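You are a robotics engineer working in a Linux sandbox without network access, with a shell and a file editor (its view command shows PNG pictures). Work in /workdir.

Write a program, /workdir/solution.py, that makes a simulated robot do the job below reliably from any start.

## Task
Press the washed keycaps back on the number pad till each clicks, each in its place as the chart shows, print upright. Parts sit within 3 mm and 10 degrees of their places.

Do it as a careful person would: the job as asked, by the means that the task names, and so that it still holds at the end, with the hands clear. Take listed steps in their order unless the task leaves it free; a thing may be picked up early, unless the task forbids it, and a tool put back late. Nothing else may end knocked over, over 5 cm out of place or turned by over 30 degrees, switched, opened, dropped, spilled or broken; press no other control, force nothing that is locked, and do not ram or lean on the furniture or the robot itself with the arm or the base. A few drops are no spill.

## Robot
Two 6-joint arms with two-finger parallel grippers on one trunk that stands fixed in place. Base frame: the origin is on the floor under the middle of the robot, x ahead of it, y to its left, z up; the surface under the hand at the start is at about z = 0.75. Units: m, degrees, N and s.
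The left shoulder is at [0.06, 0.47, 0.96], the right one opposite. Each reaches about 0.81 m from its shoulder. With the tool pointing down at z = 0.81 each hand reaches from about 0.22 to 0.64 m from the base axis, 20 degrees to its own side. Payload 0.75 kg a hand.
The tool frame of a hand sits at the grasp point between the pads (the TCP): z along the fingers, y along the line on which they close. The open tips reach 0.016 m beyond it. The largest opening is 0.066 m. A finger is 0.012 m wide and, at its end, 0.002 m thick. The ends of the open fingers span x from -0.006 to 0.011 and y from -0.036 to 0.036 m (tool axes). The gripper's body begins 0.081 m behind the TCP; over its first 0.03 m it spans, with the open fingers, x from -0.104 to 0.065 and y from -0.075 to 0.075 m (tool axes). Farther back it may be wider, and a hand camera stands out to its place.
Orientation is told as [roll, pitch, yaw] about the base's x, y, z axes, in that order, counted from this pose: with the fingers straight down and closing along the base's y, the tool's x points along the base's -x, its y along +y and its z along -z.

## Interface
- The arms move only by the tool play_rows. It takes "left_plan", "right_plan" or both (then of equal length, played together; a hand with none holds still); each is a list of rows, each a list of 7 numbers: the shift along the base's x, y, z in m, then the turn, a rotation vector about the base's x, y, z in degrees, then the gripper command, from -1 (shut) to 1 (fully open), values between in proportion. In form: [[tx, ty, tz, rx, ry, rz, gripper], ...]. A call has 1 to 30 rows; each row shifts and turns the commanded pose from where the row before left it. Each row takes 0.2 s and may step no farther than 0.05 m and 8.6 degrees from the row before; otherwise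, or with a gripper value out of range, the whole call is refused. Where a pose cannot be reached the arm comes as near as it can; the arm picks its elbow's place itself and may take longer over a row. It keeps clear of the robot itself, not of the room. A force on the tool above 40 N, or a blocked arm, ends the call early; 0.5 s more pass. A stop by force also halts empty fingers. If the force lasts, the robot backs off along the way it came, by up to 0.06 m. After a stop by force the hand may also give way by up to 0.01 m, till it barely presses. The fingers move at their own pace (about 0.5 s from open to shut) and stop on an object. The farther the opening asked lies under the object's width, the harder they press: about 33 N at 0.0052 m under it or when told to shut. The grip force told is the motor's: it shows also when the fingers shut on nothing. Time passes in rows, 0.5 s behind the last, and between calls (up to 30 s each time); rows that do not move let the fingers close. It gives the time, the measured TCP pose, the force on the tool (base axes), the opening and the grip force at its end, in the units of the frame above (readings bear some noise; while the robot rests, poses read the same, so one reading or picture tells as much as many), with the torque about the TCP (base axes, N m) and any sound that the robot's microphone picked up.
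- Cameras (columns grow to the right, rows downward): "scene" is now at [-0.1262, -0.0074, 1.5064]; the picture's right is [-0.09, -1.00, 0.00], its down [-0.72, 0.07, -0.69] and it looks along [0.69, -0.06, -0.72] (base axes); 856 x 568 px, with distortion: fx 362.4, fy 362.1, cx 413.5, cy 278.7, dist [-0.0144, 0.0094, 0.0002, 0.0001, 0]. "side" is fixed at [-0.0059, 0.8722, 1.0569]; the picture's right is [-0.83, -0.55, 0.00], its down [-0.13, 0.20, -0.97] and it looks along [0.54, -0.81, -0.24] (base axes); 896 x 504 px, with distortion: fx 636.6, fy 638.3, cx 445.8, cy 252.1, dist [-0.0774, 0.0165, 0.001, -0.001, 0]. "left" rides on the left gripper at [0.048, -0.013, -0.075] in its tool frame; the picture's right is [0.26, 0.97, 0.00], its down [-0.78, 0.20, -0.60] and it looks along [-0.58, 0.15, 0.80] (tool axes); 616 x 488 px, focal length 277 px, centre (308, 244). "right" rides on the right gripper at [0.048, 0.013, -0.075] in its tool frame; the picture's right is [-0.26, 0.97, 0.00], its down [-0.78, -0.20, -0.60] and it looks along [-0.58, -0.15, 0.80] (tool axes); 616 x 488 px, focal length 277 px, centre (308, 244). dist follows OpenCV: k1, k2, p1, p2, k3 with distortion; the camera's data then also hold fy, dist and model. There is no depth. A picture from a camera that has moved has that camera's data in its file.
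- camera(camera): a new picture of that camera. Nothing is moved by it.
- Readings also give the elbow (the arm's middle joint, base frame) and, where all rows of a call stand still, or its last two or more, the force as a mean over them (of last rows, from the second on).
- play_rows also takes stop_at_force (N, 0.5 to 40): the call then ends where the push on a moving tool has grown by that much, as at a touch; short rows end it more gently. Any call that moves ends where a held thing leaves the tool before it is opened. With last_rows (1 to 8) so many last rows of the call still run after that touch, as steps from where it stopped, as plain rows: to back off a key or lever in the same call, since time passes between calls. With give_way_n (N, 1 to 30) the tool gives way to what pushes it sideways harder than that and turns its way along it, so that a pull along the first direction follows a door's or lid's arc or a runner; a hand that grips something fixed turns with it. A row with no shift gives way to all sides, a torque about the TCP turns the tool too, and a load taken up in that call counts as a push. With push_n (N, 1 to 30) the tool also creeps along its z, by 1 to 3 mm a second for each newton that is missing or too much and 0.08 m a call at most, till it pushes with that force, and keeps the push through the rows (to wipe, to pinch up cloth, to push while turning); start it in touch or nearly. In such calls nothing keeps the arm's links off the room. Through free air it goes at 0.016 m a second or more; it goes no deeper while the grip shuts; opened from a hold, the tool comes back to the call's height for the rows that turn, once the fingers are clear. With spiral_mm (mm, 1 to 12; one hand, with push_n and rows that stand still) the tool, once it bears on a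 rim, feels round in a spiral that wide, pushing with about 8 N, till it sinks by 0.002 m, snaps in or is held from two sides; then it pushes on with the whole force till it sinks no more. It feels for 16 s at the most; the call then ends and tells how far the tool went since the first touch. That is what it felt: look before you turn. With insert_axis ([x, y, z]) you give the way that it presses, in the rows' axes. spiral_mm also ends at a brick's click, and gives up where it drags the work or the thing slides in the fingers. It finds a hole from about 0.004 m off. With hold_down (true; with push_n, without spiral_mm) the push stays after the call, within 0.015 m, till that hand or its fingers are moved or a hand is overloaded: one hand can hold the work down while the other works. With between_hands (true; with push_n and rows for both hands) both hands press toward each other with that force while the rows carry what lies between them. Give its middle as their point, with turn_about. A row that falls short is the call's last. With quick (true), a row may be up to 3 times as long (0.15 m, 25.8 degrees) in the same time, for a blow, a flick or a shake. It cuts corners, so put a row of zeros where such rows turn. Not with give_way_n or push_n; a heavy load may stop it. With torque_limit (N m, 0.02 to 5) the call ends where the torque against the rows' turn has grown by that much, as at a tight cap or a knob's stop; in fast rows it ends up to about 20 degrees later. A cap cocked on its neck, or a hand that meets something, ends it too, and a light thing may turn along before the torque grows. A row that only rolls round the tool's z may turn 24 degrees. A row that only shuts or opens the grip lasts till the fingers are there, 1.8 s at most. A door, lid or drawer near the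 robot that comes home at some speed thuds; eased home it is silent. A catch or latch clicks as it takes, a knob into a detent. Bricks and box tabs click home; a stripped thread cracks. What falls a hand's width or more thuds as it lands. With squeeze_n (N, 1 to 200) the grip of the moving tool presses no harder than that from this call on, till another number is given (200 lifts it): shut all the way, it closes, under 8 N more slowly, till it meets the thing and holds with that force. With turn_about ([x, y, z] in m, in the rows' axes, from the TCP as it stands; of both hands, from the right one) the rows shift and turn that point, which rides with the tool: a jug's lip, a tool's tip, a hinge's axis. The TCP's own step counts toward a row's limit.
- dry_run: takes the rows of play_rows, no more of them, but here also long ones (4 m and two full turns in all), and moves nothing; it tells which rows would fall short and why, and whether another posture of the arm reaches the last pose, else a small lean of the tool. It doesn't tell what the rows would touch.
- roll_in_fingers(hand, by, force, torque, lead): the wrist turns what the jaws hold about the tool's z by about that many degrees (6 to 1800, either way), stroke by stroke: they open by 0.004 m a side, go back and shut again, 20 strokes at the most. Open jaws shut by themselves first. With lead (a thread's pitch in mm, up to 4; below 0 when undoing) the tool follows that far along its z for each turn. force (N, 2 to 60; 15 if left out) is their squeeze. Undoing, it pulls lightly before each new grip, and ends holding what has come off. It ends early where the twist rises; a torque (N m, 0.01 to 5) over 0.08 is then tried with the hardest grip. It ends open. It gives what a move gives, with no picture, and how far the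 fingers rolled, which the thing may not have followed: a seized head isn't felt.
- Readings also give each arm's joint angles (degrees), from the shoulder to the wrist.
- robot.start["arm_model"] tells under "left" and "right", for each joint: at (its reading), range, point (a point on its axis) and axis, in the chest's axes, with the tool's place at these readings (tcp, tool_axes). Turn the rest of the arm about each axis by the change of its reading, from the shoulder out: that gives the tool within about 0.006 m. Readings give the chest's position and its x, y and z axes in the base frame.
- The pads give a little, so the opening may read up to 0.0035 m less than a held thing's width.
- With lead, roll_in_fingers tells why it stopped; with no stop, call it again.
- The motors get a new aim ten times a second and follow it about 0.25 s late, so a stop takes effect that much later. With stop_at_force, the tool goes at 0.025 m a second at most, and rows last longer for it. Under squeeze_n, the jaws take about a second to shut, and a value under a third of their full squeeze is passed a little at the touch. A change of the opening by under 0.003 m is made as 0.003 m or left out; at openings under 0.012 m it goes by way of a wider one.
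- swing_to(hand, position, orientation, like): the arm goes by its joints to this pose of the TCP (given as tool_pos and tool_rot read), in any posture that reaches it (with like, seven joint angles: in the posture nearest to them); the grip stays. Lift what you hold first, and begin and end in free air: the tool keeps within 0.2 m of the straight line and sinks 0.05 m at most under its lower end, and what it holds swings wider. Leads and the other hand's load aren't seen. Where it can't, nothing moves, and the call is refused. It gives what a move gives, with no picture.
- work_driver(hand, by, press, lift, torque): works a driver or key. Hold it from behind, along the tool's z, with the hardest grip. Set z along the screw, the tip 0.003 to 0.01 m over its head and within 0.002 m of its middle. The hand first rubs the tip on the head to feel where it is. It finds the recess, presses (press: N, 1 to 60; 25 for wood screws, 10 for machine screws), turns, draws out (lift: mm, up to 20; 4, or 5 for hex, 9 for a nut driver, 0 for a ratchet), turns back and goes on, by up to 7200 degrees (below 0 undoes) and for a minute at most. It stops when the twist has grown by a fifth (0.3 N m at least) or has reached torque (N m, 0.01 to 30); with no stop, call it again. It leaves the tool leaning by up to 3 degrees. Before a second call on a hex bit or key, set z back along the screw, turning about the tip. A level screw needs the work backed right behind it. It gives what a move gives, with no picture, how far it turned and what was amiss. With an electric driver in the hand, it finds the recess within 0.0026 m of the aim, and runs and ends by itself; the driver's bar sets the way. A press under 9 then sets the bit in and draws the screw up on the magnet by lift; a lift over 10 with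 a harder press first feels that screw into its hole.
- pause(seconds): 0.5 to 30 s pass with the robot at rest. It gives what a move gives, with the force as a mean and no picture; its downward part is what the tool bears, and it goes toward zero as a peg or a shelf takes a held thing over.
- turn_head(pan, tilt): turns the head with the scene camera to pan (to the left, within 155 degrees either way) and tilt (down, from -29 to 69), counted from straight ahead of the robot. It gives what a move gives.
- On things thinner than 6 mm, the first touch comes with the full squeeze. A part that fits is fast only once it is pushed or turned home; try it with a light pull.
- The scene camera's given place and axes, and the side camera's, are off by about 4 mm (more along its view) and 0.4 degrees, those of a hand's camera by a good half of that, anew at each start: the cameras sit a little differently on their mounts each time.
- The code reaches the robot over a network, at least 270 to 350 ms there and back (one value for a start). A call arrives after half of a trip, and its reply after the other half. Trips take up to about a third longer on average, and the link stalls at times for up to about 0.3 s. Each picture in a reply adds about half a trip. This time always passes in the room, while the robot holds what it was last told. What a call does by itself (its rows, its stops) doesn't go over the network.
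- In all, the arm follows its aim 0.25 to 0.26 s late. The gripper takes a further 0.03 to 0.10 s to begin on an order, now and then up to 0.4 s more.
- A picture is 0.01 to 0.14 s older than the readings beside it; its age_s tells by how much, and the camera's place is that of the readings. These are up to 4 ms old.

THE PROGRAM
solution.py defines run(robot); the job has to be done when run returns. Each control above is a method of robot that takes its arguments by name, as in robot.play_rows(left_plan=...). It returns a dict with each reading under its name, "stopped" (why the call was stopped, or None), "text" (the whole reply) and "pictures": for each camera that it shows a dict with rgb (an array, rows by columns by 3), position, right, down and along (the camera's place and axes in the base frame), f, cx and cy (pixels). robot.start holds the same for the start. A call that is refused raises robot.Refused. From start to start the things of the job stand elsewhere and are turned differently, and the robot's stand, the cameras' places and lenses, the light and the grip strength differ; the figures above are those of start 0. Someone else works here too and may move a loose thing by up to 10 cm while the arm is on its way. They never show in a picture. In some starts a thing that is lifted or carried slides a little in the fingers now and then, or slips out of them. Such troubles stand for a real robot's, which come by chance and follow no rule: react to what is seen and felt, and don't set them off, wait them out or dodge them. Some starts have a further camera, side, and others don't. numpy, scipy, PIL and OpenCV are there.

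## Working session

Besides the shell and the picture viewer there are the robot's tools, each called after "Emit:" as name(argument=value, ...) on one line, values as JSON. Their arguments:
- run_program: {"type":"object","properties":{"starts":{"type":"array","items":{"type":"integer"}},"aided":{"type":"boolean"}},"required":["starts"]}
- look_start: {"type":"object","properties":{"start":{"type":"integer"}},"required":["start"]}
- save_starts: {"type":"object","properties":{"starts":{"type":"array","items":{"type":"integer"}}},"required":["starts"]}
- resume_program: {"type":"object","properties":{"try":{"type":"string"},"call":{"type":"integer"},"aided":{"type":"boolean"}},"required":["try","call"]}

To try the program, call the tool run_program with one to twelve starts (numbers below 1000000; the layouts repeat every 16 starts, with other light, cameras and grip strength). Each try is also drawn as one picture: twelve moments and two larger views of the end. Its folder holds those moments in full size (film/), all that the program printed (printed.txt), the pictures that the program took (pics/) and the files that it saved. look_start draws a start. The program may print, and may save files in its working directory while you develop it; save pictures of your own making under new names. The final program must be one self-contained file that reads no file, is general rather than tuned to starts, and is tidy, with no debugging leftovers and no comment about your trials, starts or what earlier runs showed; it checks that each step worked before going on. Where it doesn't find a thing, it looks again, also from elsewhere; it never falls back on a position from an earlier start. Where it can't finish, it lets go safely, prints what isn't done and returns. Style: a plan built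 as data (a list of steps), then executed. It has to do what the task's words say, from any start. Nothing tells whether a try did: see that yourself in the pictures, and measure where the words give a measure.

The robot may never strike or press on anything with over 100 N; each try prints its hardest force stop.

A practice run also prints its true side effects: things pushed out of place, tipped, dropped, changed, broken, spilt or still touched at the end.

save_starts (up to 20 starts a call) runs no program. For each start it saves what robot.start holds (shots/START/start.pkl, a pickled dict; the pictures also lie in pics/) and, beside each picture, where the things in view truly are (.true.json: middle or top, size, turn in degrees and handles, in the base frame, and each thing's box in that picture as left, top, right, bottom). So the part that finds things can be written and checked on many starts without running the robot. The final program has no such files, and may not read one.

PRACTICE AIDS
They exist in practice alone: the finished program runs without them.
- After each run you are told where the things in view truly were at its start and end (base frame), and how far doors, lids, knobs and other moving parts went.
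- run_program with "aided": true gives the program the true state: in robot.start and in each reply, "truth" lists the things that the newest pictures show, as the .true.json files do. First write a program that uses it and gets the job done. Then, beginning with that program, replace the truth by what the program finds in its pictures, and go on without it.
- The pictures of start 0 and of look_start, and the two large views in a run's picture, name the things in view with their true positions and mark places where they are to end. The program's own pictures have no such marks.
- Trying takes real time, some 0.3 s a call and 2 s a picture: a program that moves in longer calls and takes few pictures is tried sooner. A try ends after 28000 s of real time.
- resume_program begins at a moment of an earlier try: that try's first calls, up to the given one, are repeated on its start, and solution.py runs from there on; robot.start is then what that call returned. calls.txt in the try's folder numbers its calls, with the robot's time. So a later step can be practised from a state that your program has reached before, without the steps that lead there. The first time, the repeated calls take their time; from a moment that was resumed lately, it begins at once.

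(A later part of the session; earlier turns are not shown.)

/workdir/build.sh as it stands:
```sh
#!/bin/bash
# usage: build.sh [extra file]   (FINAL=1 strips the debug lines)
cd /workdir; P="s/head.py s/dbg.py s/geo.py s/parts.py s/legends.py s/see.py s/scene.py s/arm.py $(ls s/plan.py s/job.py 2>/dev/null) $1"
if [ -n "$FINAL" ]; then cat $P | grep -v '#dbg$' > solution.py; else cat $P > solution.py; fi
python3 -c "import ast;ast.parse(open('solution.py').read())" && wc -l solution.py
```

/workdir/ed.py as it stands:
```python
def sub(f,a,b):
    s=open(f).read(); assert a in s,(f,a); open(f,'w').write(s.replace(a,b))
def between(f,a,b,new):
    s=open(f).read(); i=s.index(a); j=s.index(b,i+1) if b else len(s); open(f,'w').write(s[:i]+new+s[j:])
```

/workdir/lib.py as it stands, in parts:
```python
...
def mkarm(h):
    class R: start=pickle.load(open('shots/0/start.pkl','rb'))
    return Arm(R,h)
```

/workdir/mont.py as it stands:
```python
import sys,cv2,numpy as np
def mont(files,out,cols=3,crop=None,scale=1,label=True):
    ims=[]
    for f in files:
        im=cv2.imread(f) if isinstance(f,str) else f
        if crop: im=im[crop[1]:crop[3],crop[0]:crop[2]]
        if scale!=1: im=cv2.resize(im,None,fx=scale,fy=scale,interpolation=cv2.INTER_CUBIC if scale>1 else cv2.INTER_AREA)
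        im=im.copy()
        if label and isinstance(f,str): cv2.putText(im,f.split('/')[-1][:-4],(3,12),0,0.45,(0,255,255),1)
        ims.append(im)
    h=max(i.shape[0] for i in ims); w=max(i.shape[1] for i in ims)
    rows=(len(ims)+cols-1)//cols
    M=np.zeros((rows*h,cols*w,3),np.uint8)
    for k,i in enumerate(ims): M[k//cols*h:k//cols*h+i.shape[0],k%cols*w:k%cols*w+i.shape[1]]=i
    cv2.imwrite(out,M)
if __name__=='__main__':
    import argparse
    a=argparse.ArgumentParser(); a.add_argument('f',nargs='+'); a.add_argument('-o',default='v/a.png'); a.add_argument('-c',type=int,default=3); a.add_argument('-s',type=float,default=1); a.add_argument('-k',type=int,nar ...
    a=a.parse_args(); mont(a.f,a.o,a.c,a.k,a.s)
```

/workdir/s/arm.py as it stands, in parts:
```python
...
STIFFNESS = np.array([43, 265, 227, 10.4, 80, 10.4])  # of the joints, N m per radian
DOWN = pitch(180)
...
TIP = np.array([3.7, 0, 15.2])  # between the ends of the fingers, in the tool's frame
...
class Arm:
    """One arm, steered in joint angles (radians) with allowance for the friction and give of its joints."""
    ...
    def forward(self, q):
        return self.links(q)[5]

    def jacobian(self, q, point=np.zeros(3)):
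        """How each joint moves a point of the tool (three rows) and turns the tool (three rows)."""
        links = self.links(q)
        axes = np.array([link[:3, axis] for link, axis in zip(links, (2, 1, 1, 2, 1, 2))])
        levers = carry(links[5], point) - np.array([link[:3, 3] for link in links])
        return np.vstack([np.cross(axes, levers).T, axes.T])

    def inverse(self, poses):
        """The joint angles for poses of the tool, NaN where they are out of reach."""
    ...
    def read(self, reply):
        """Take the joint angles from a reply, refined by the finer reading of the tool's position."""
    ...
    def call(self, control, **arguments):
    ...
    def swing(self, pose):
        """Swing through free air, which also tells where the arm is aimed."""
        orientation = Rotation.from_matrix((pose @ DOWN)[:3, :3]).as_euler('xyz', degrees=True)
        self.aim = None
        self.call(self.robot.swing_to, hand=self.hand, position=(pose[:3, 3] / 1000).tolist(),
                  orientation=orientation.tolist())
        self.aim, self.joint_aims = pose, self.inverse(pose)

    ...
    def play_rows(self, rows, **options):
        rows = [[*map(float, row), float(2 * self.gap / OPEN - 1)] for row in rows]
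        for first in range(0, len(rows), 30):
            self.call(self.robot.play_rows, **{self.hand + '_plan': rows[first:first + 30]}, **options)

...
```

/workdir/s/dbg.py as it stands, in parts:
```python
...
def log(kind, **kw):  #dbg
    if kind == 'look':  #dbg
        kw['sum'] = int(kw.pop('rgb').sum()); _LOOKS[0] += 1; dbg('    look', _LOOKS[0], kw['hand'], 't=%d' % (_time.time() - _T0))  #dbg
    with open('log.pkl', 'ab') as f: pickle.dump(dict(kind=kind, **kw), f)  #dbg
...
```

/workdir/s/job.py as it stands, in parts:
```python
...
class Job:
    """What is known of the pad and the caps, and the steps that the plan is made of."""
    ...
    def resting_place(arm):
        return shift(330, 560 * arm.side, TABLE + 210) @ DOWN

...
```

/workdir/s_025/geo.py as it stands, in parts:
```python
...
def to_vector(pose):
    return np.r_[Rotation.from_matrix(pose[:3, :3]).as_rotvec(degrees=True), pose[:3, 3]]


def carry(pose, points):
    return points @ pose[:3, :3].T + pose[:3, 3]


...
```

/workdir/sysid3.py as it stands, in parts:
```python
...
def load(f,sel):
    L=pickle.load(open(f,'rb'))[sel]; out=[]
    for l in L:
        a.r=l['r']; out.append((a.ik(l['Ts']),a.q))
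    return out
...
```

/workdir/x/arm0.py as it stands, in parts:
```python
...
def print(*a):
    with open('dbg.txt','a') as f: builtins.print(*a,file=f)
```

```bash
cd /workdir && cat runs/026_start1/printed.txt | cut -c1-150 | head -50; tail -22 runs/026_start1/solution.py; cat runs/027_start1/printed.txt | cut -c1-150
```

```text
start 233.0 [0.4802, 0.0163, 0.8012] [47.8, 57.8, 0.0, 46.4, -2.0, 63.7, 27.1] [-3.9, 5.4, 0.1]
pause 234.3 [0.4802, 0.0162, 0.8013] [47.8, 57.8, 0.0, 46.3, -2.0, 63.8, 27.1] [-4.8, 5.2, -0.5]
pause 235.6 [0.4803, 0.0161, 0.8015] [47.8, 57.8, 0.0, 46.3, -2.0, 63.8, 27.1] [-4.8, 4.7, 0.0]
pause 236.9 [0.4804, 0.016, 0.8016] [47.8, 57.8, 0.0, 46.3, -2.0, 63.8, 27.1] [-3.8, 4.1, -0.5]
pause 238.2 [0.4804, 0.016, 0.8016] [47.8, 57.8, 0.0, 46.2, -2.0, 63.8, 27.1] [-2.9, 4.2, -0.3]
pause 239.5 [0.4805, 0.0159, 0.8017] [47.8, 57.8, 0.0, 46.2, -2.0, 63.8, 27.1] [-3.7, 3.7, -0.2]
pause 240.8 [0.4806, 0.0157, 0.802] [47.8, 57.8, 0.0, 46.2, -2.1, 63.8, 27.1] [-3.3, 3.4, -0.1]
pause 245.6 [0.4807, 0.0156, 0.8021] [47.8, 57.8, 0.0, 46.1, -2.1, 63.9, 27.1] [-2.2, 2.1, 0.1]
row 246.6 [0.4808, 0.0156, 0.8021] [47.8, 57.8, 0.0, 46.1, -2.1, 63.9, 27.1] [-2.7, 2.7, -0.6]
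row 247.6 [0.4808, 0.0156, 0.8021] [47.8, 57.8, 0.0, 46.1, -2.1, 63.9, 27.1] [-2.6, 0.9, 0.5]
row 248.6 [0.4808, 0.0156, 0.8021] [47.8, 57.9, 0.0, 46.1, -2.1, 63.9, 27.1] [-1.2, 2.2, -0.1]
row 249.6 [0.4808, 0.0156, 0.8021] [47.8, 57.9, 0.0, 46.1, -2.1, 63.9, 27.1] [-2.1, 2.4, -0.4]
up 250.6 [0.4794, 0.0173, 0.8027] [47.8, 57.9, 0.0, 45.8, -2.1, 64.9, 27.1] [-0.8, 1.6, -1.0]
row 251.6 [0.4794, 0.0173, 0.8029] [47.8, 57.8, 0.0, 45.8, -2.1, 64.9, 27.1] [2.7, -3.5, -0.4]
row 252.6 [0.4795, 0.0172, 0.803] [47.8, 57.8, 0.0, 45.8, -2.1, 64.8, 27.1] [2.5, -3.3, -0.8]
row 253.6 [0.4795, 0.0172, 0.8032] [47.8, 57.8, 0.0, 45.8, -2.1, 64.8, 27.1] [3.2, -3.1, -0.3]
row 254.6 [0.4796, 0.0173, 0.8033] [47.8, 57.8, 0.0, 45.8, -2.1, 64.8, 27.1] [2.4, -2.6, -1.4]
def run(robot):
    def show(t, r):
        print(t, r['time'], r['left_tool_pos'], r['left_joint angles'], r['left_contact_force'])
    show('start', robot.start)
    for i in range(6): show('pause', robot.pause(seconds=0.5))
    show('pause', robot.pause(seconds=4))
    for i in range(4): show('row', robot.play_rows(left_plan=[[0,0,0,0,0,0,-1]]))
    show('up', robot.play_rows(left_plan=[[0,0,0.008,0,0,0,-1]]))
    for i in range(4): show('row', robot.play_rows(left_plan=[[0,0,0,0,0,0,-1]]))
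start [0.4802, 0.0163, 0.8012] [57.8, 46.4, 63.7] -3.9
in [0.4802, 0.0163, 0.8013] [57.7, 46.4, 63.7] -0.3
in [0.4799, 0.0165, 0.8005] [57.7, 46.5, 63.7] 4.8
in [0.4799, 0.0166, 0.8004] [57.7, 46.6, 63.7] 4.1
in [0.4776, 0.0191, 0.7929] [57.7, 48.2, 62.5] 7.2
in [0.4775, 0.0193, 0.793] [57.5, 48.5, 62.2] 8.9
in [0.477, 0.0204, 0.7933] [57.1, 49.2, 61.9] 8.0
in [0.4761, 0.0212, 0.7932] [56.8, 49.8, 61.6] 8.1
out [0.476, 0.0213, 0.7932] [56.8, 49.9, 61.5] 8.8
out [0.476, 0.0213, 0.7934] [56.8, 49.9, 61.6] 1.2
out [0.4775, 0.0199, 0.7967] [56.8, 49.2, 61.9] -3.0
out [0.478, 0.0193, 0.7983] [56.8, 48.9, 62.1] -3.1
out [0.4781, 0.0192, 0.7985] [56.8, 48.9, 62.1] -3.0
out [0.4796, 0.0177, 0.8023] [56.8, 48.2, 62.5] -5.0
out [0.481, 0.0162, 0.8056] [56.8, 47.5, 62.8] -6.9
in5 [0.4759, 0.0218, 0.7933] [56.8, 49.9, 61.7] 7.0
out5 [0.4801, 0.0169, 0.8032] [56.8, 47.9, 62.6] -5.5
in5 slow [0.4764, 0.021, 0.7946] [56.7, 49.6, 61.8] 7.1
out5 slow [0.4815, 0.0155, 0.8064] [57.0, 46.9, 63.2] -6.0
10 [0.4798, 0.0174, 0.8062] [57.0, 46.8, 64.1] -2.3
-10 [0.4814, 0.0157, 0.8062] [57.0, 47.0, 63.2] 1.6
10 [0.4796, 0.0178, 0.8055] [57.0, 46.9, 64.0] -3.1
-10 [0.4807, 0.0161, 0.8063] [57.0, 46.9, 63.4] -2.8
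```

```bash
cd /workdir && cat > t12.py <<'E'
exec(open('lib.py').read()); d=np.degrees; R=[]
for run in sorted(glob.glob('runs/02[158]_start*')):
    L=[]
    with open(run+'/log.pkl','rb') as f:
        while 1:
            try: L.append(pickle.load(f))
            except EOFError: break
    for e in L:
        if e['kind']=='move':
            st=d(e['goal']-e['start'])
            if abs(st[0])<1e-6 and abs(st[2])<1e-6 and 0<abs(st[1])<0.45: R.append(np.r_[d(e['goal']),st,d(e['end']-e['goal']),e['hand']=='left',int(run.split('start')[1])])
R=np.array(R); print(len(R))
for lo in range(32,120,4):
    m=(R[:,2]>=lo)&(R[:,2]<lo+4)
    if m.sum()>2: print(lo,m.sum(),'lift %.0f'%R[m,1].mean(),'rms',np.sqrt((R[m,12:18]**2).mean(0)),'mean',R[m,12:18].mean(0))
for s in range(7):
  for h in (0,1):
    m=(R[:,19]==s)&(R[:,18]==h)
    if m.sum()>2: print(s,h,m.sum(),'elbow %.0f'%R[m,2].mean(),'rms',np.sqrt((R[m,12:18]**2).mean(0)))
E
python t12.py
```

```text
695
36 13 lift 62 rms [0.02 0.24 0.98 0.13 0.41 0.2 ] mean [-0.01  0.01 -0.33 -0.01 -0.02 -0.03]
40 40 lift 60 rms [0.02 0.25 0.65 0.1  0.33 0.14] mean [-0.01  0.05 -0.28  0.03  0.01 -0.01]
44 80 lift 58 rms [0.03 0.19 0.46 0.11 0.31 0.17] mean [-0.01 -0.03 -0.11 -0.01  0.08  0.03]
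48 95 lift 57 rms [0.04 0.19 0.43 0.16 0.4  0.21] mean [ 0.01 -0.03 -0.    0.02  0.07 -0.02]
52 49 lift 55 rms [0.03 0.28 0.54 0.14 0.43 0.14] mean [ 0.01 -0.14  0.19  0.01 -0.21 -0.  ]
56 42 lift 53 rms [0.02 0.22 0.46 0.14 0.36 0.12] mean [ 0.   -0.08  0.26  0.05 -0.1   0.01]
60 43 lift 52 rms [0.05 0.16 0.37 0.1  0.42 0.25] mean [ 0.   -0.    0.09  0.   -0.01  0.02]
64 35 lift 48 rms [0.05 0.11 0.21 0.13 0.31 0.18] mean [ 0.02  0.01 -0.03 -0.06  0.    0.05]
68 31 lift 46 rms [0.08 0.13 0.22 0.26 0.24 0.28] mean [ 0.04 -0.03  0.07 -0.12 -0.01  0.05]
72 63 lift 45 rms [0.05 0.1  0.12 0.12 0.27 0.17] mean [ 0.   -0.    0.02 -0.02 -0.06  0.02]
76 40 lift 43 rms [0.1  0.19 0.15 0.13 0.16 0.16] mean [ 0.03  0.01 -0.02  0.02 -0.    0.02]
80 49 lift 41 rms [0.05 0.17 0.11 0.14 0.24 0.18] mean [ 0.02  0.05 -0.03  0.02  0.05 -0.03]
84 19 lift 41 rms [0.03 0.12 0.1  0.13 0.18 0.24] mean [ 0.01  0.   -0.04  0.03 -0.06 -0.01]
88 21 lift 37 rms [0.04 0.11 0.13 0.13 0.2  0.19] mean [-0.02 -0.01 -0.01  0.01 -0.11 -0.05]
92 8 lift 36 rms [0.03 0.07 0.01 0.1  0.25 0.18] mean [-0.01  0.01 -0.    0.01  0.12 -0.05]
96 11 lift 34 rms [0.06 0.12 0.14 0.16 0.24 0.14] mean [ 0.02  0.08 -0.04  0.01 -0.01  0.08]
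100 5 lift 32 rms [0.01 0.15 0.3  0.14 0.1  0.07] mean [-0.   -0.11  0.26  0.   -0.02  0.01]
104 20 lift 31 rms [0.04 0.16 0.12 0.17 0.18 0.18] mean [-0.01  0.1  -0.05 -0.06 -0.08  0.06]
108 9 lift 29 rms [0.01 0.17 0.21 0.25 0.3  0.33] mean [-0.    0.05 -0.1   0.05 -0.06 -0.11]
112 11 lift 26 rms [0.17 0.23 0.03 0.19 0.17 0.29] mean [ 0.08  0.16 -0.01 -0.13 -0.12  0.17]
0 0 12 elbow 81 rms [0.02 0.07 0.09 0.1  0.14 0.17]
0 1 106 elbow 79 rms [0.04 0.14 0.11 0.13 0.22 0.2 ]
1 0 7 elbow 64 rms [0.01 0.16 0.16 0.07 0.24 0.09]
1 1 114 elbow 52 rms [0.02 0.21 0.69 0.12 0.32 0.14]
2 0 16 elbow 74 rms [0.02 0.24 0.55 0.09 0.2  0.14]
2 1 40 elbow 82 rms [0.02 0.12 0.09 0.08 0.16 0.14]
3 0 11 elbow 70 rms [0.02 0.16 0.14 0.13 0.35 0.11]
3 1 79 elbow 56 rms [0.02 0.16 0.32 0.16 0.32 0.16]
4 0 12 elbow 56 rms [0.01 0.35 0.84 0.12 0.43 0.13]
4 1 106 elbow 73 rms [0.11 0.18 0.27 0.24 0.32 0.29]
5 0 57 elbow 67 rms [0.05 0.17 0.35 0.11 0.47 0.22]
5 1 21 elbow 60 rms [0.02 0.39 1.14 0.13 0.76 0.16]
6 0 4 elbow 58 rms [0.01 0.13 0.15 0.08 0.12 0.06]
6 1 110 elbow 60 rms [0.04 0.21 0.29 0.11 0.29 0.15]
```

```bash
cd /workdir && cat > x/e2.py <<'E'


def run(robot):
    arm = Arm(robot, 'left'); other = Arm(robot, 'right')
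    other.swing(Job.resting_place(other))
    rng = np.random.default_rng(0); out = []
    for elbow in 48, 80:
        q0 = np.radians([-50, 80 - 0.6 * elbow, elbow, 8, 88 - 0.4 * elbow, 40])
        p0 = arm.forward(q0); print(carry(p0, TIP))
        arm.swing(p0)
        def step(tag, pose):
            d = np.r_[(pose - arm.aim)[:3, 3] / 1000, to_vector(pose @ inv(arm.aim))[:3]]
            arm.play_rows([d, 0 * d, 0 * d, 0 * d]); arm.aim = pose
            r = arm.reply
            out.append((elbow, tag, pose, arm.joints, r['left_contact_force'], r['left_moment']))
        step('zero', p0); step('zero', p0)
        q = q0.copy(); weak = np.radians([0, -0.5, 1, 0, -0.5, 0])
        for s in [0.2] * 10 + [-0.2] * 10:
            q = q + s * weak; step('weak', arm.forward(q))
        for s in [0.1] * 8 + [-0.1] * 8:
            q = q + np.radians([0, 0, 0, 0, s, 0]); step('wrist', arm.forward(q))
        for s in [0.8, -0.8, -0.8, 0.8, 0.4, -0.4, 0.8, -0.8, 0, 0]:
            q = q + np.radians([0, s, 0, 0, 0, 0]); step('lift', arm.forward(q))
        for s in [2, -2, 2, -2]:
            q = q + np.radians([0, 0, 0, 0, 0, s]); step('spin', arm.forward(q))
    pickle.dump(out, open('probe.pkl', 'wb'))
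E
./build.sh x/e2.py
```

```text
1334 solution.py
```

Emit:
run_program(starts=[1])

```text
start 1: the program ran to its end; ended at 173 s after 107 calls; force stops 0; side effects: none; picture: runs/029_start1/film.png
truly, at the start (base frame, m): number pad middle [0.455, -0.009, 0.758], turned -21.0 degrees; lock keycap middle [0.456, 0.274, 0.76], turned -100.0 degrees; slash keycap middle [0.412, -0.233, 0.76], turned -100.0 degrees; star keycap middle [0.509, 0.404, 0.76], turned -99.0 degrees; minus keycap middle [0.47, -0.242, 0.76], turned -29.0 degrees; seven keycap middle [0.399, -0.294, 0.76], turned -109.0 degrees; eight keycap middle [0.504, -0.375, 0.76], turned -89.0 degrees; nine keycap middle [0.392, 0.333, 0.76], turned 170.0 degrees; plus keycap middle [0.51, 0.333, 0.76], turned -102.0 degrees; four keycap middle [0.455, -0.303, 0.76], turned -99.0 degrees; five keycap middle [0.453, 0.405, 0.76], turned -94.0 degrees; six keycap middle [0.447, -0.365, 0.76], turned -8.0 degrees; one keycap middle [0.511, -0.312, 0.76], turned -77.0 degrees; two keycap middle [0.394, 0.4, 0.76], turned -66.0 degrees; three keycap middle [0.455, 0.338, 0.76], turned -175.0 degrees; enter keycap middle [0.513, 0.274, 0.76], turned -73.0 degrees
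truly, at the end (base frame, m): number pad middle [0.455, -0.009, 0.758], turned -21.0 degrees; lock keycap middle [0.456, 0.274, 0.76], turned -100.0 degrees; slash keycap middle [0.412, -0.233, 0.76], turned -100.0 degrees; star keycap middle [0.509, 0.404, 0.76], turned -99.0 degrees; minus keycap middle [0.47, -0.242, 0.76], turned -29.0 degrees; seven keycap middle [0.399, -0.294, 0.76], turned -109.0 degrees; eight keycap middle [0.504, -0.375, 0.76], turned -89.0 degrees; nine keycap middle [0.392, 0.333, 0.76], turned 170.0 degrees; plus keycap middle [0.51, 0.333, 0.76], turned -102.0 degrees; four keycap middle [0.455, -0.303, 0.76], turned -99.0 degrees; five keycap middle [0.453, 0.405, 0.76], turned -94.0 degrees; six keycap middle [0.447, -0.365, 0.76], turned -8.0 degrees; one keycap middle [0.511, -0.312, 0.76], turned -77.0 degrees; two keycap middle [0.394, 0.4, 0.76], turned -66.0 degrees; three keycap middle [0.455, 0.338, 0.76], turned -175.0 degrees; enter keycap middle [0.513, 0.274, 0.76], turned -73.0 degrees
[475.17  22.5  844.98]
[421.95  81.25 861.51]
```

```bash
cd /workdir && cat > t13.py <<'E'
exec(open('lib.py').read()); d=np.degrees; arm=mkarm('left')
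out=pickle.load(open(f'runs/{sys.argv[1]}/probe.pkl','rb')); last=None
for el,tag,pose,q,F,M in out:
    J=arm.jacobian(q); tau=J[:3].T@np.array(F)/1000+J[3:].T@np.array(M)
    aim=q-tau/STIFFNESS; qc=arm.inverse(pose)
    if el!=last: q0=qc; last=el; print()
    print(el,'%-5s'%tag,'cmd',d(qc-q0)[[1,2,4,5]],'q-cmd',d(q-qc)[[1,2,3,4,5]],'aim-cmd',d(aim-qc)[[0,1,2,3,4,5]])
E
python t13.py 029_start1
```

```text
48 zero  cmd [0. 0. 0. 0.] q-cmd [ 0.69  0.35 -0.11  0.71  0.03] aim-cmd [-0.26  0.5  -0.14  0.38 -0.46  0.34]
48 zero  cmd [0. 0. 0. 0.] q-cmd [ 0.72  0.27 -0.11  0.71  0.03] aim-cmd [ 0.02  0.43 -0.27  0.96 -0.41  0.12]
48 weak  cmd [-0.1  0.2 -0.1 -0. ] q-cmd [ 0.83  0.06 -0.11  0.8   0.13] aim-cmd [ 0.14  0.65 -0.37  0.9  -0.19  0.12]
48 weak  cmd [-0.2  0.4 -0.2 -0. ] q-cmd [ 0.94 -0.13 -0.11  0.7   0.13] aim-cmd [ 0.28  1.05 -0.05  0.4   0.69  0.1 ]
48 weak  cmd [-0.3  0.6 -0.3 -0. ] q-cmd [ 1.09 -0.35 -0.11  0.81  0.13] aim-cmd [ 0.19  1.05 -0.35  0.47  0.82  0.22]
48 weak  cmd [-0.4  0.8 -0.4 -0. ] q-cmd [ 1.2  -0.54 -0.1   0.91  0.13] aim-cmd [ 0.03  1.46 -0.41 -0.1   0.8   0.15]
48 weak  cmd [-0.5  1.  -0.5 -0. ] q-cmd [ 1.3  -0.71 -0.11  0.93  0.13] aim-cmd [ 0.09  1.28 -0.77  0.46  0.76  0.38]
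48 weak  cmd [-0.6  1.2 -0.6 -0. ] q-cmd [ 1.42 -0.9  -0.11  1.04  0.13] aim-cmd [ 1.04  1.58 -0.78  1.13  1.1   0.06]
48 weak  cmd [-0.7  1.4 -0.7 -0. ] q-cmd [ 1.49 -0.66 -0.1   0.9   0.13] aim-cmd [-0.27  1.7  -0.33 -0.58  1.43  0.2 ]
48 weak  cmd [-0.8  1.6 -0.8 -0. ] q-cmd [ 1.6  -0.82 -0.1   0.93  0.13] aim-cmd [-0.1   1.88 -0.4  -0.29  1.62  0.35]
48 weak  cmd [-0.9  1.8 -0.9 -0. ] q-cmd [ 1.67 -0.75 -0.1   0.91  0.13] aim-cmd [-0.42  1.84 -0.39 -0.95  1.61 -0.04]
48 weak  cmd [-1.  2. -1. -0.] q-cmd [ 1.77 -0.95 -0.1   1.02  0.13] aim-cmd [ 0.08  1.95 -0.6  -0.16  1.67  0.13]
48 weak  cmd [-0.9  1.8 -0.9 -0. ] q-cmd [ 1.62 -0.64 -0.1   0.89  0.13] aim-cmd [ 0.34  1.9  -0.3   0.22  1.39  0.17]
48 weak  cmd [-0.8  1.6 -0.8 -0. ] q-cmd [ 1.55 -0.51 -0.1   0.81  0.13] aim-cmd [ 0.09  1.49 -0.61  0.17  0.59 -0.08]
48 weak  cmd [-0.7  1.4 -0.7 -0. ] q-cmd [ 1.49 -0.34 -0.09  0.71  0.13] aim-cmd [-0.29  1.36 -0.46 -0.1   0.54  0.25]
48 weak  cmd [-0.6  1.2 -0.6 -0. ] q-cmd [ 1.38 -0.12 -0.09  0.54  0.13] aim-cmd [ 0.25  1.49 -0.1   0.57  0.41  0.46]
48 weak  cmd [-0.5  1.  -0.5 -0. ] q-cmd [ 1.28  0.07 -0.09  0.43  0.13] aim-cmd [ 0.17  1.15 -0.14  0.72  0.04  0.42]
48 weak  cmd [-0.4  0.8 -0.4 -0. ] q-cmd [ 1.17  0.26 -0.09  0.33  0.13] aim-cmd [-0.36  1.22  0.19 -0.42  0.03  0.1 ]
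48 weak  cmd [-0.3  0.6 -0.3 -0. ] q-cmd [ 1.09  0.26 -0.    0.31  0.13] aim-cmd [-0.42  0.99 -0.06 -0.19 -0.37  0.16]
48 weak  cmd [-0.2  0.4 -0.2 -0. ] q-cmd [1.01 0.25 0.   0.3  0.13] aim-cmd [-0.15  0.78 -0.23  0.51 -0.63  0.2 ]
48 weak  cmd [-0.1  0.2 -0.1 -0. ] q-cmd [ 0.93  0.38 -0.    0.21  0.13] aim-cmd [-0.48  0.71 -0.09  0.22 -0.71  0.27]
48 weak  cmd [0. 0. 0. 0.] q-cmd [ 0.83  0.37 -0.    0.2   0.13] aim-cmd [0.28 0.91 0.4  0.57 0.11 0.26]
48 wrist cmd [0.  0.  0.1 0. ] q-cmd [ 0.84  0.37 -0.    0.1   0.13] aim-cmd [0.6  0.82 0.34 0.9  0.03 0.15]
48 wrist cmd [0.  0.  0.2 0. ] q-cmd [ 0.84  0.79 -0.02 -0.28  0.13] aim-cmd [-0.05  0.75  0.66  0.36 -0.52  0.26]
48 wrist cmd [0.  0.  0.3 0. ] q-cmd [ 0.83  1.02 -0.02 -0.45  0.13] aim-cmd [ 0.18  0.79  1.1   0.02 -0.14 -0.1 ]
48 wrist cmd [0.  0.  0.4 0. ] q-cmd [ 0.8   1.09 -0.02 -0.56  0.13] aim-cmd [ 0.46  0.83  1.18  0.25 -0.35 -0.21]
48 wrist cmd [0.  0.  0.5 0. ] q-cmd [ 0.8   1.09 -0.02 -0.66  0.13] aim-cmd [-0.59  0.79  1.13 -0.72 -0.56  0.41]
48 wrist cmd [0.  0.  0.6 0. ] q-cmd [ 0.85  0.88  0.18 -0.19  0.13] aim-cmd [ 0.22  0.59  0.46  0.75 -0.94  0.06]
48 wrist cmd [0.  0.  0.7 0. ] q-cmd [ 0.88  0.84  0.19 -0.29  0.13] aim-cmd [ 0.22  0.73  0.57  0.55 -0.8   0.06]
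48 wrist cmd [0.  0.  0.8 0. ] q-cmd [ 0.83  0.97  0.19 -0.4   0.13] aim-cmd [ 0.49  1.09  1.39  0.08  0.35 -0.06]
48 wrist cmd [0.  0.  0.7 0. ] q-cmd [ 0.89  0.86  0.19 -0.28  0.13] aim-cmd [-0.09  0.59  0.45  0.43 -0.94  0.24]
48 wrist cmd [0.  0.  0.6 0. ] q-cmd [ 0.89  0.86  0.19 -0.19  0.13] aim-cmd [-0.33  0.69  0.5   0.16 -0.85  0.01]
48 wrist cmd [0.  0.  0.5 0. ] q-cmd [ 0.91  0.78  0.19 -0.07  0.13] aim-cmd [ 0.22  0.65  0.33  0.75 -0.91 -0.05]
48 wrist cmd [0.  0.  0.4 0. ] q-cmd [0.93 0.28 0.19 0.31 0.13] aim-cmd [-1.01  0.65 -0.29 -0.44 -0.78  0.05]
48 wrist cmd [0.  0.  0.3 0. ] q-cmd [0.92 0.27 0.19 0.41 0.13] aim-cmd [-0.28  0.79 -0.14  0.16 -0.5   0.11]
48 wrist cmd [0.  0.  0.2 0. ] q-cmd [ 0.93  0.27 -0.11  0.21  0.13] aim-cmd [-0.29  0.89  0.19 -0.35  0.05  0.21]
48 wrist cmd [0.  0.  0.1 0. ] q-cmd [ 0.95  0.2  -0.11  0.33  0.13] aim-cmd [ 0.15  0.67 -0.19  0.72 -0.29  0.26]
48 wrist cmd [0. 0. 0. 0.] q-cmd [ 0.99 -0.05 -0.1   0.61  0.13] aim-cmd [-0.35  1.08 -0.01 -0.24  0.53  0.41]
48 lift  cmd [ 0.8  0.  -0.   0. ] q-cmd [ 0.69 -0.04 -0.11  0.41  0.13] aim-cmd [-0.19  0.67 -0.21 -0.17 -0.1   0.14]
48 lift  cmd [0. 0. 0. 0.] q-cmd [ 1.44  0.39 -0.11 -0.18  0.13] aim-cmd [ 0.37  1.64  0.85 -0.11  0.75  0.22]
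48 lift  cmd [-0.8 -0.   0.  -0. ] q-cmd [ 2.28 -0.15 -0.1   0.51  0.23] aim-cmd [-0.33  2.01 -0.44 -0.33  0.16  0.1 ]
48 lift  cmd [0. 0. 0. 0.] q-cmd [ 1.4   0.48 -0.11 -0.27  0.23] aim-cmd [ 0.3   1.63  1.   -0.08  0.8   0.3 ]
48 lift  cmd [ 0.4  0.  -0.   0. ] q-cmd [ 0.99  0.47 -0.1  -0.18  0.23] aim-cmd [ 0.32  0.89  0.28  0.54 -0.51  0.19]
48 lift  cmd [0. 0. 0. 0.] q-cmd [ 1.46 -0.3  -0.02  0.52  0.23] aim-cmd [-0.01  1.25 -0.75  0.54 -0.37  0.26]
48 lift  cmd [ 0.8  0.  -0.   0. ] q-cmd [ 1.04 -0.4  -0.01  0.63  0.23] aim-cmd [-0.85  0.94 -0.81 -0.57 -0.33  0.29]
48 lift  cmd [0. 0. 0. 0.] q-cmd [ 1.81 -0.32 -0.11  0.32  0.23] aim-cmd [ 0.16  2.01  0.1  -0.31  1.14  0.17]
48 lift  cmd [0. 0. 0. 0.] q-cmd [ 1.81 -0.32 -0.01  0.32  0.23] aim-cmd [ 0.2   1.94  0.04 -0.16  1.1   0.42]
48 lift  cmd [0. 0. 0. 0.] q-cmd [ 1.81 -0.32 -0.01  0.33  0.23] aim-cmd [ 0.67  1.86 -0.04  0.51  0.99  0.05]
48 spin  cmd [0. 0. 0. 2.] q-cmd [ 1.75  0.17 -0.01 -0.   -0.07] aim-cmd [ 0.11  1.78  0.35 -0.03  0.44 -0.05]
48 spin  cmd [0. 0. 0. 0.] q-cmd [ 1.79 -0.63  0.09  0.92  0.43] aim-cmd [-0.52  1.65 -0.97 -0.58  0.21  0.2 ]
48 spin  cmd [0. 0. 0. 2.] q-cmd [ 1.73  0.08  0.09  0.22 -0.27] aim-cmd [-0.16  1.69  0.32  0.02  0.98 -0.05]
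48 spin  cmd [0. 0. 0. 0.] q-cmd [ 1.69  0.25  0.1  -0.1   0.33] aim-cmd [0.75 1.83 0.77 0.18 1.12 0.25]

80 zero  cmd [0. 0. 0. 0.] q-cmd [1.91 0.11 0.09 0.23 0.13] aim-cmd [-0.24  1.91  0.62 -1.04  1.19 -0.06]
80 zero  cmd [0. 0. 0. 0.] q-cmd [1.87 0.17 0.1  0.21 0.13] aim-cmd [0.47 1.87 0.6  0.07 1.04 0.01]
80 weak  cmd [-0.1  0.2 -0.1 -0. ] q-cmd [1.9  0.29 0.1  0.11 0.13] aim-cmd [ 0.59  1.88  0.77  0.    1.05 -0.04]
80 weak  cmd [-0.2  0.4 -0.2 -0. ] q-cmd [1.98 0.11 0.09 0.14 0.13] aim-cmd [ 0.62  1.97  0.55  0.11  0.99 -0.07]
80 weak  cmd [-0.3  0.6 -0.3 -0. ] q-cmd [ 2.   -0.    0.09  0.22  0.13] aim-cmd [0.53 1.95 0.5  0.17 1.26 0.18]
80 weak  cmd [-0.4  0.8 -0.4 -0. ] q-cmd [1.93 0.09 0.09 0.21 0.13] aim-cmd [0.92 1.96 0.57 0.58 1.09 0.11]
80 weak  cmd [-0.5  1.  -0.5 -0. ] q-cmd [1.97 0.07 0.09 0.21 0.13] aim-cmd [0.41 1.86 0.47 0.11 1.12 0.12]
80 weak  cmd [-0.6  1.2 -0.6 -0. ] q-cmd [ 2.02 -0.1   0.09  0.31  0.13] aim-cmd [ 0.1   1.97  0.39 -0.59  1.34  0.05]
80 weak  cmd [-0.7  1.4 -0.7 -0. ] q-cmd [ 2.09 -0.2   0.09  0.32  0.13] aim-cmd [ 0.41  2.18  0.37 -0.03  1.34  0.09]
80 weak  cmd [-0.8  1.6 -0.8 -0. ] q-cmd [1.99 0.07 0.09 0.2  0.13] aim-cmd [-0.55  1.95  0.51 -1.15  1.09 -0.01]
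80 weak  cmd [-0.9  1.8 -0.9 -0. ] q-cmd [ 2.   -0.03  0.09  0.2   0.13] aim-cmd [ 0.35  1.88  0.37 -0.03  1.12 -0.06]
80 weak  cmd [-1.  2. -1. -0.] q-cmd [1.97 0.06 0.09 0.2  0.03] aim-cmd [ 0.38  1.93  0.55 -0.04  1.19 -0.17]
80 weak  cmd [-0.9  1.8 -0.9 -0. ] q-cmd [1.82 0.29 0.09 0.1  0.03] aim-cmd [ 0.05  1.8   0.72 -0.15  0.98  0.15]
80 weak  cmd [-0.8  1.6 -0.8 -0. ] q-cmd [1.69 0.47 0.08 0.   0.03] aim-cmd [-0.05  1.46  0.22  0.48 -0.17  0.14]
80 weak  cmd [-0.7  1.4 -0.7 -0. ] q-cmd [ 1.53  0.62  0.09 -0.08  0.03] aim-cmd [ 0.28  1.24  0.45  0.7  -0.02  0.01]
80 weak  cmd [-0.6  1.2 -0.6 -0. ] q-cmd [ 1.4   0.79  0.09 -0.19  0.03] aim-cmd [-0.04  1.17  0.51  0.66 -0.44  0.18]
80 weak  cmd [-0.5  1.  -0.5 -0. ] q-cmd [ 1.31  0.82  0.09 -0.27  0.03] aim-cmd [-0.16  1.06  0.53  0.16 -0.51  0.03]
80 weak  cmd [-0.4  0.8 -0.4 -0. ] q-cmd [ 1.19  0.7   0.09 -0.18  0.03] aim-cmd [ 0.14  0.94  0.43  0.57 -0.36 -0.1 ]
80 weak  cmd [-0.3  0.6 -0.3 -0. ] q-cmd [ 1.07  0.85  0.09 -0.21  0.03] aim-cmd [ 0.09  0.78  0.54  0.62 -0.42  0.08]
80 weak  cmd [-0.2  0.4 -0.2 -0. ] q-cmd [ 0.99  0.68  0.09 -0.19  0.03] aim-cmd [ 0.01  0.85  0.37  0.4  -0.58  0.11]
80 weak  cmd [-0.1  0.2 -0.1 -0. ] q-cmd [ 0.9   0.78  0.09 -0.2   0.03] aim-cmd [-0.73  0.84  0.53 -0.74 -0.58  0.03]
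80 weak  cmd [0. 0. 0. 0.] q-cmd [ 0.77  0.97  0.09 -0.29  0.03] aim-cmd [-0.33  0.61  0.59 -0.15 -0.82  0.02]
80 wrist cmd [0.  0.  0.1 0. ] q-cmd [ 0.78  0.89  0.09 -0.38  0.03] aim-cmd [ 0.43  0.71  0.78  0.64 -0.48 -0.09]
80 wrist cmd [0.  0.  0.2 0. ] q-cmd [ 0.77  0.89  0.09 -0.48  0.03] aim-cmd [ 0.14  0.66  0.73  0.49 -0.66  0.09]
80 wrist cmd [0.  0.  0.3 0. ] q-cmd [ 0.77  0.88  0.09 -0.59  0.03] aim-cmd [-0.17  0.76  0.86 -0.35 -0.62 -0.02]
80 wrist cmd [0.  0.  0.4 0. ] q-cmd [0.77 0.67 0.09 0.11 0.13] aim-cmd [-0.38  0.7   0.5  -0.29 -0.21  0.04]
80 wrist cmd [0.  0.  0.5 0. ] q-cmd [ 0.77  0.66  0.09 -0.    0.13] aim-cmd [-0.19  0.63  0.5   0.04 -0.2   0.23]
80 wrist cmd [0.  0.  0.6 0. ] q-cmd [ 0.77  0.66  0.09 -0.1   0.13] aim-cmd [-0.14  0.92  0.87 -0.37  0.09  0.24]
80 wrist cmd [0.  0.  0.7 0. ] q-cmd [ 0.73  0.68  0.09 -0.21  0.13] aim-cmd [-0.18  0.75  0.79 -0.09 -0.07  0.28]
80 wrist cmd [0.  0.  0.8 0. ] q-cmd [ 0.74  0.7   0.09 -0.4   0.13] aim-cmd [ 0.72  0.84  0.89  0.83 -0.19  0.32]
80 wrist cmd [0.  0.  0.7 0. ] q-cmd [ 0.74  0.7   0.09 -0.29  0.13] aim-cmd [ 0.42  0.83  0.93  0.51 -0.    0.11]
80 wrist cmd [0.  0.  0.6 0. ] q-cmd [ 0.74  0.73  0.09 -0.27  0.13] aim-cmd [-0.52  0.78  0.81 -0.49 -0.19  0.24]
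80 wrist cmd [0.  0.  0.5 0. ] q-cmd [ 0.74  0.7   0.09 -0.1   0.13] aim-cmd [ 0.32  0.72  0.4   0.94 -0.66  0.14]
80 wrist cmd [0.  0.  0.4 0. ] q-cmd [ 0.76  0.65  0.09 -0.    0.13] aim-cmd [ 0.38  0.62  0.32  0.81 -0.5  -0.07]
80 wrist cmd [0.  0.  0.3 0. ] q-cmd [0.79 0.57 0.09 0.1  0.13] aim-cmd [ 0.08  0.66  0.18  0.71 -0.53  0.27]
80 wrist cmd [0.  0.  0.2 0. ] q-cmd [0.81 0.5  0.09 0.21 0.13] aim-cmd [ 1.01  0.67  0.09  1.88 -0.4   0.2 ]
80 wrist cmd [0.  0.  0.1 0. ] q-cmd [0.8  0.4  0.09 0.32 0.13] aim-cmd [ 0.13  0.75  0.05  0.74 -0.3   0.18]
80 wrist cmd [0. 0. 0. 0.] q-cmd [0.8  0.39 0.09 0.41 0.13] aim-cmd [-0.84  0.68  0.19 -0.75  0.1   0.16]
80 lift  cmd [ 0.8  0.  -0.   0. ] q-cmd [0.37 0.45 0.09 0.1  0.13] aim-cmd [ 0.58  0.43  0.35  0.89 -0.17  0.  ]
80 lift  cmd [0. 0. 0. 0.] q-cmd [1.18 0.46 0.09 0.1  0.13] aim-cmd [-0.36  1.02  0.33 -0.16  0.1   0.25]
80 lift  cmd [-0.8 -0.   0.  -0. ] q-cmd [1.9  0.28 0.09 0.1  0.13] aim-cmd [ 0.14  1.86  0.75 -0.18  1.04  0.12]
80 lift  cmd [0. 0. 0. 0.] q-cmd [1.08 0.26 0.09 0.2  0.13] aim-cmd [-0.42  0.97  0.21 -0.42  0.28  0.06]
80 lift  cmd [ 0.4  0.  -0.   0. ] q-cmd [ 0.7   0.58  0.09 -0.29  0.13] aim-cmd [0.47 0.89 0.96 0.55 0.16 0.31]
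80 lift  cmd [0. 0. 0. 0.] q-cmd [1.09 0.57 0.09 0.   0.13] aim-cmd [-0.26  0.78  0.22  0.4  -0.29  0.3 ]
80 lift  cmd [ 0.8  0.  -0.   0. ] q-cmd [0.54 0.41 0.09 0.21 0.13] aim-cmd [-0.36  0.49  0.03 -0.19 -0.5   0.08]
80 lift  cmd [0. 0. 0. 0.] q-cmd [1.33 0.42 0.09 0.02 0.13] aim-cmd [-0.61  1.36  0.65 -0.83  0.4   0.31]
80 lift  cmd [0. 0. 0. 0.] q-cmd [1.3  0.48 0.09 0.   0.13] aim-cmd [ 0.15  1.28  0.71 -0.01  0.42  0.1 ]
80 lift  cmd [0. 0. 0. 0.] q-cmd [1.29 0.47 0.09 0.   0.13] aim-cmd [-0.44  1.33  0.77 -0.42  0.5   0.55]
80 spin  cmd [0. 0. 0. 2.] q-cmd [ 1.28  0.47 -0.01  0.1   0.03] aim-cmd [-0.45  1.07  0.14 -0.37 -0.22 -0.01]
80 spin  cmd [0. 0. 0. 0.] q-cmd [ 1.28  0.38 -0.01  0.41  0.33] aim-cmd [0.44 0.95 0.04 0.91 0.21 0.14]
80 spin  cmd [0. 0. 0. 2.] q-cmd [ 1.23  0.41  0.08  0.31 -0.37] aim-cmd [-0.44  1.2   0.5  -0.45  0.48 -0.33]
80 spin  cmd [0. 0. 0. 0.] q-cmd [1.22 0.38 0.08 0.4  0.43] aim-cmd [-0.61  1.01 -0.01 -0.42 -0.12  0.43]
```

```bash
cd /workdir && python - <<'E'
from ed import *
s=open('x/e2.py').read()
i=s.index("            d = np.r_"); j=s.index("            r = arm.reply")
s=s[:i]+'''            like = np.insert(np.degrees(arm.inverse(pose)) * arm.signs, 2, 0)
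            orientation = Rotation.from_matrix((pose @ DOWN)[:3, :3]).as_euler('xyz', degrees=True)
            arm.call(robot.swing_to, hand='left', position=(pose[:3, 3] / 1000).tolist(), orientation=orientation.tolist(), like=like.tolist())
'''+s[j:]
s=s.replace("    pickle.dump(out","    print(arm.reply['text'])\n    pickle.dump(out")
open('x/e3.py','w').write(s)
E
./build.sh x/e3.py
```

```text
1336 solution.py
```

Emit:
run_program(starts=[1])

```text
start 1: the program ran to its end; ended at 111 s after 107 calls; force stops 0; side effects: none; picture: runs/030_start1/film.png
truly, at the start (base frame, m): number pad middle [0.455, -0.009, 0.758], turned -21.0 degrees; lock keycap middle [0.456, 0.274, 0.76], turned -100.0 degrees; slash keycap middle [0.412, -0.233, 0.76], turned -100.0 degrees; star keycap middle [0.509, 0.404, 0.76], turned -99.0 degrees; minus keycap middle [0.47, -0.242, 0.76], turned -29.0 degrees; seven keycap middle [0.399, -0.294, 0.76], turned -109.0 degrees; eight keycap middle [0.504, -0.375, 0.76], turned -89.0 degrees; nine keycap middle [0.392, 0.333, 0.76], turned 170.0 degrees; plus keycap middle [0.51, 0.333, 0.76], turned -102.0 degrees; four keycap middle [0.455, -0.303, 0.76], turned -99.0 degrees; five keycap middle [0.453, 0.405, 0.76], turned -94.0 degrees; six keycap middle [0.447, -0.365, 0.76], turned -8.0 degrees; one keycap middle [0.511, -0.312, 0.76], turned -77.0 degrees; two keycap middle [0.394, 0.4, 0.76], turned -66.0 degrees; three keycap middle [0.455, 0.338, 0.76], turned -175.0 degrees; enter keycap middle [0.513, 0.274, 0.76], turned -73.0 degrees
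truly, at the end (base frame, m): number pad middle [0.455, -0.009, 0.758], turned -21.0 degrees; lock keycap middle [0.456, 0.274, 0.76], turned -100.0 degrees; slash keycap middle [0.412, -0.233, 0.76], turned -100.0 degrees; star keycap middle [0.509, 0.404, 0.76], turned -99.0 degrees; minus keycap middle [0.47, -0.242, 0.76], turned -29.0 degrees; seven keycap middle [0.399, -0.294, 0.76], turned -109.0 degrees; eight keycap middle [0.504, -0.375, 0.76], turned -89.0 degrees; nine keycap middle [0.392, 0.333, 0.76], turned 170.0 degrees; plus keycap middle [0.51, 0.333, 0.76], turned -102.0 degrees; four keycap middle [0.455, -0.303, 0.76], turned -99.0 degrees; five keycap middle [0.453, 0.405, 0.76], turned -94.0 degrees; six keycap middle [0.447, -0.365, 0.76], turned -8.0 degrees; one keycap middle [0.511, -0.312, 0.76], turned -77.0 degrees; two keycap middle [0.394, 0.4, 0.76], turned -66.0 degrees; three keycap middle [0.455, 0.338, 0.76], turned -175.0 degrees; enter keycap middle [0.513, 0.274, 0.76], turned -73.0 degrees
[475.17  22.5  844.98]
[421.95  81.25 861.51]
time: 110.8
left_tool_pos: [0.4151, 0.0831, 0.8625]
left_tool_rot: [12.0, -2.7, -94.4]
left_contact_force: [-1.6, 3.0, -0.8]
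left_moment: [-0.15, -0.1, 0.01]
left_opening: 0.066
left_grip_force: 0.0
left_joint angles: [50.0, 33.3, 0.0, 80.4, -8.0, 56.3, -40.3]
left_elbow: [0.198, 0.306, 1.1781]
right_tool_pos: [0.3283, -0.5593, 0.956]
right_tool_rot: [0.2, 0.7, 0.1]
right_contact_force: [0.3, 0.5, 0.3]
right_moment: [-0.01, 0.01, -0.02]
right_opening: 0.066
right_grip_force: 0.1
right_joint angles: [-18.4, -10.1, 0.0, 121.6, 0.0, 69.2, -18.5]
right_elbow: [0.0661, -0.472, 1.2659]
chest position: [0.0001, -0.0001, 0.9599]
chest axes: [[1.0, 0.0, 0.0], [0.0, 1.0, 0.0], [0.0, 0.0, 1.0]]
head pan, tilt: [-4.9, 49.6]
```

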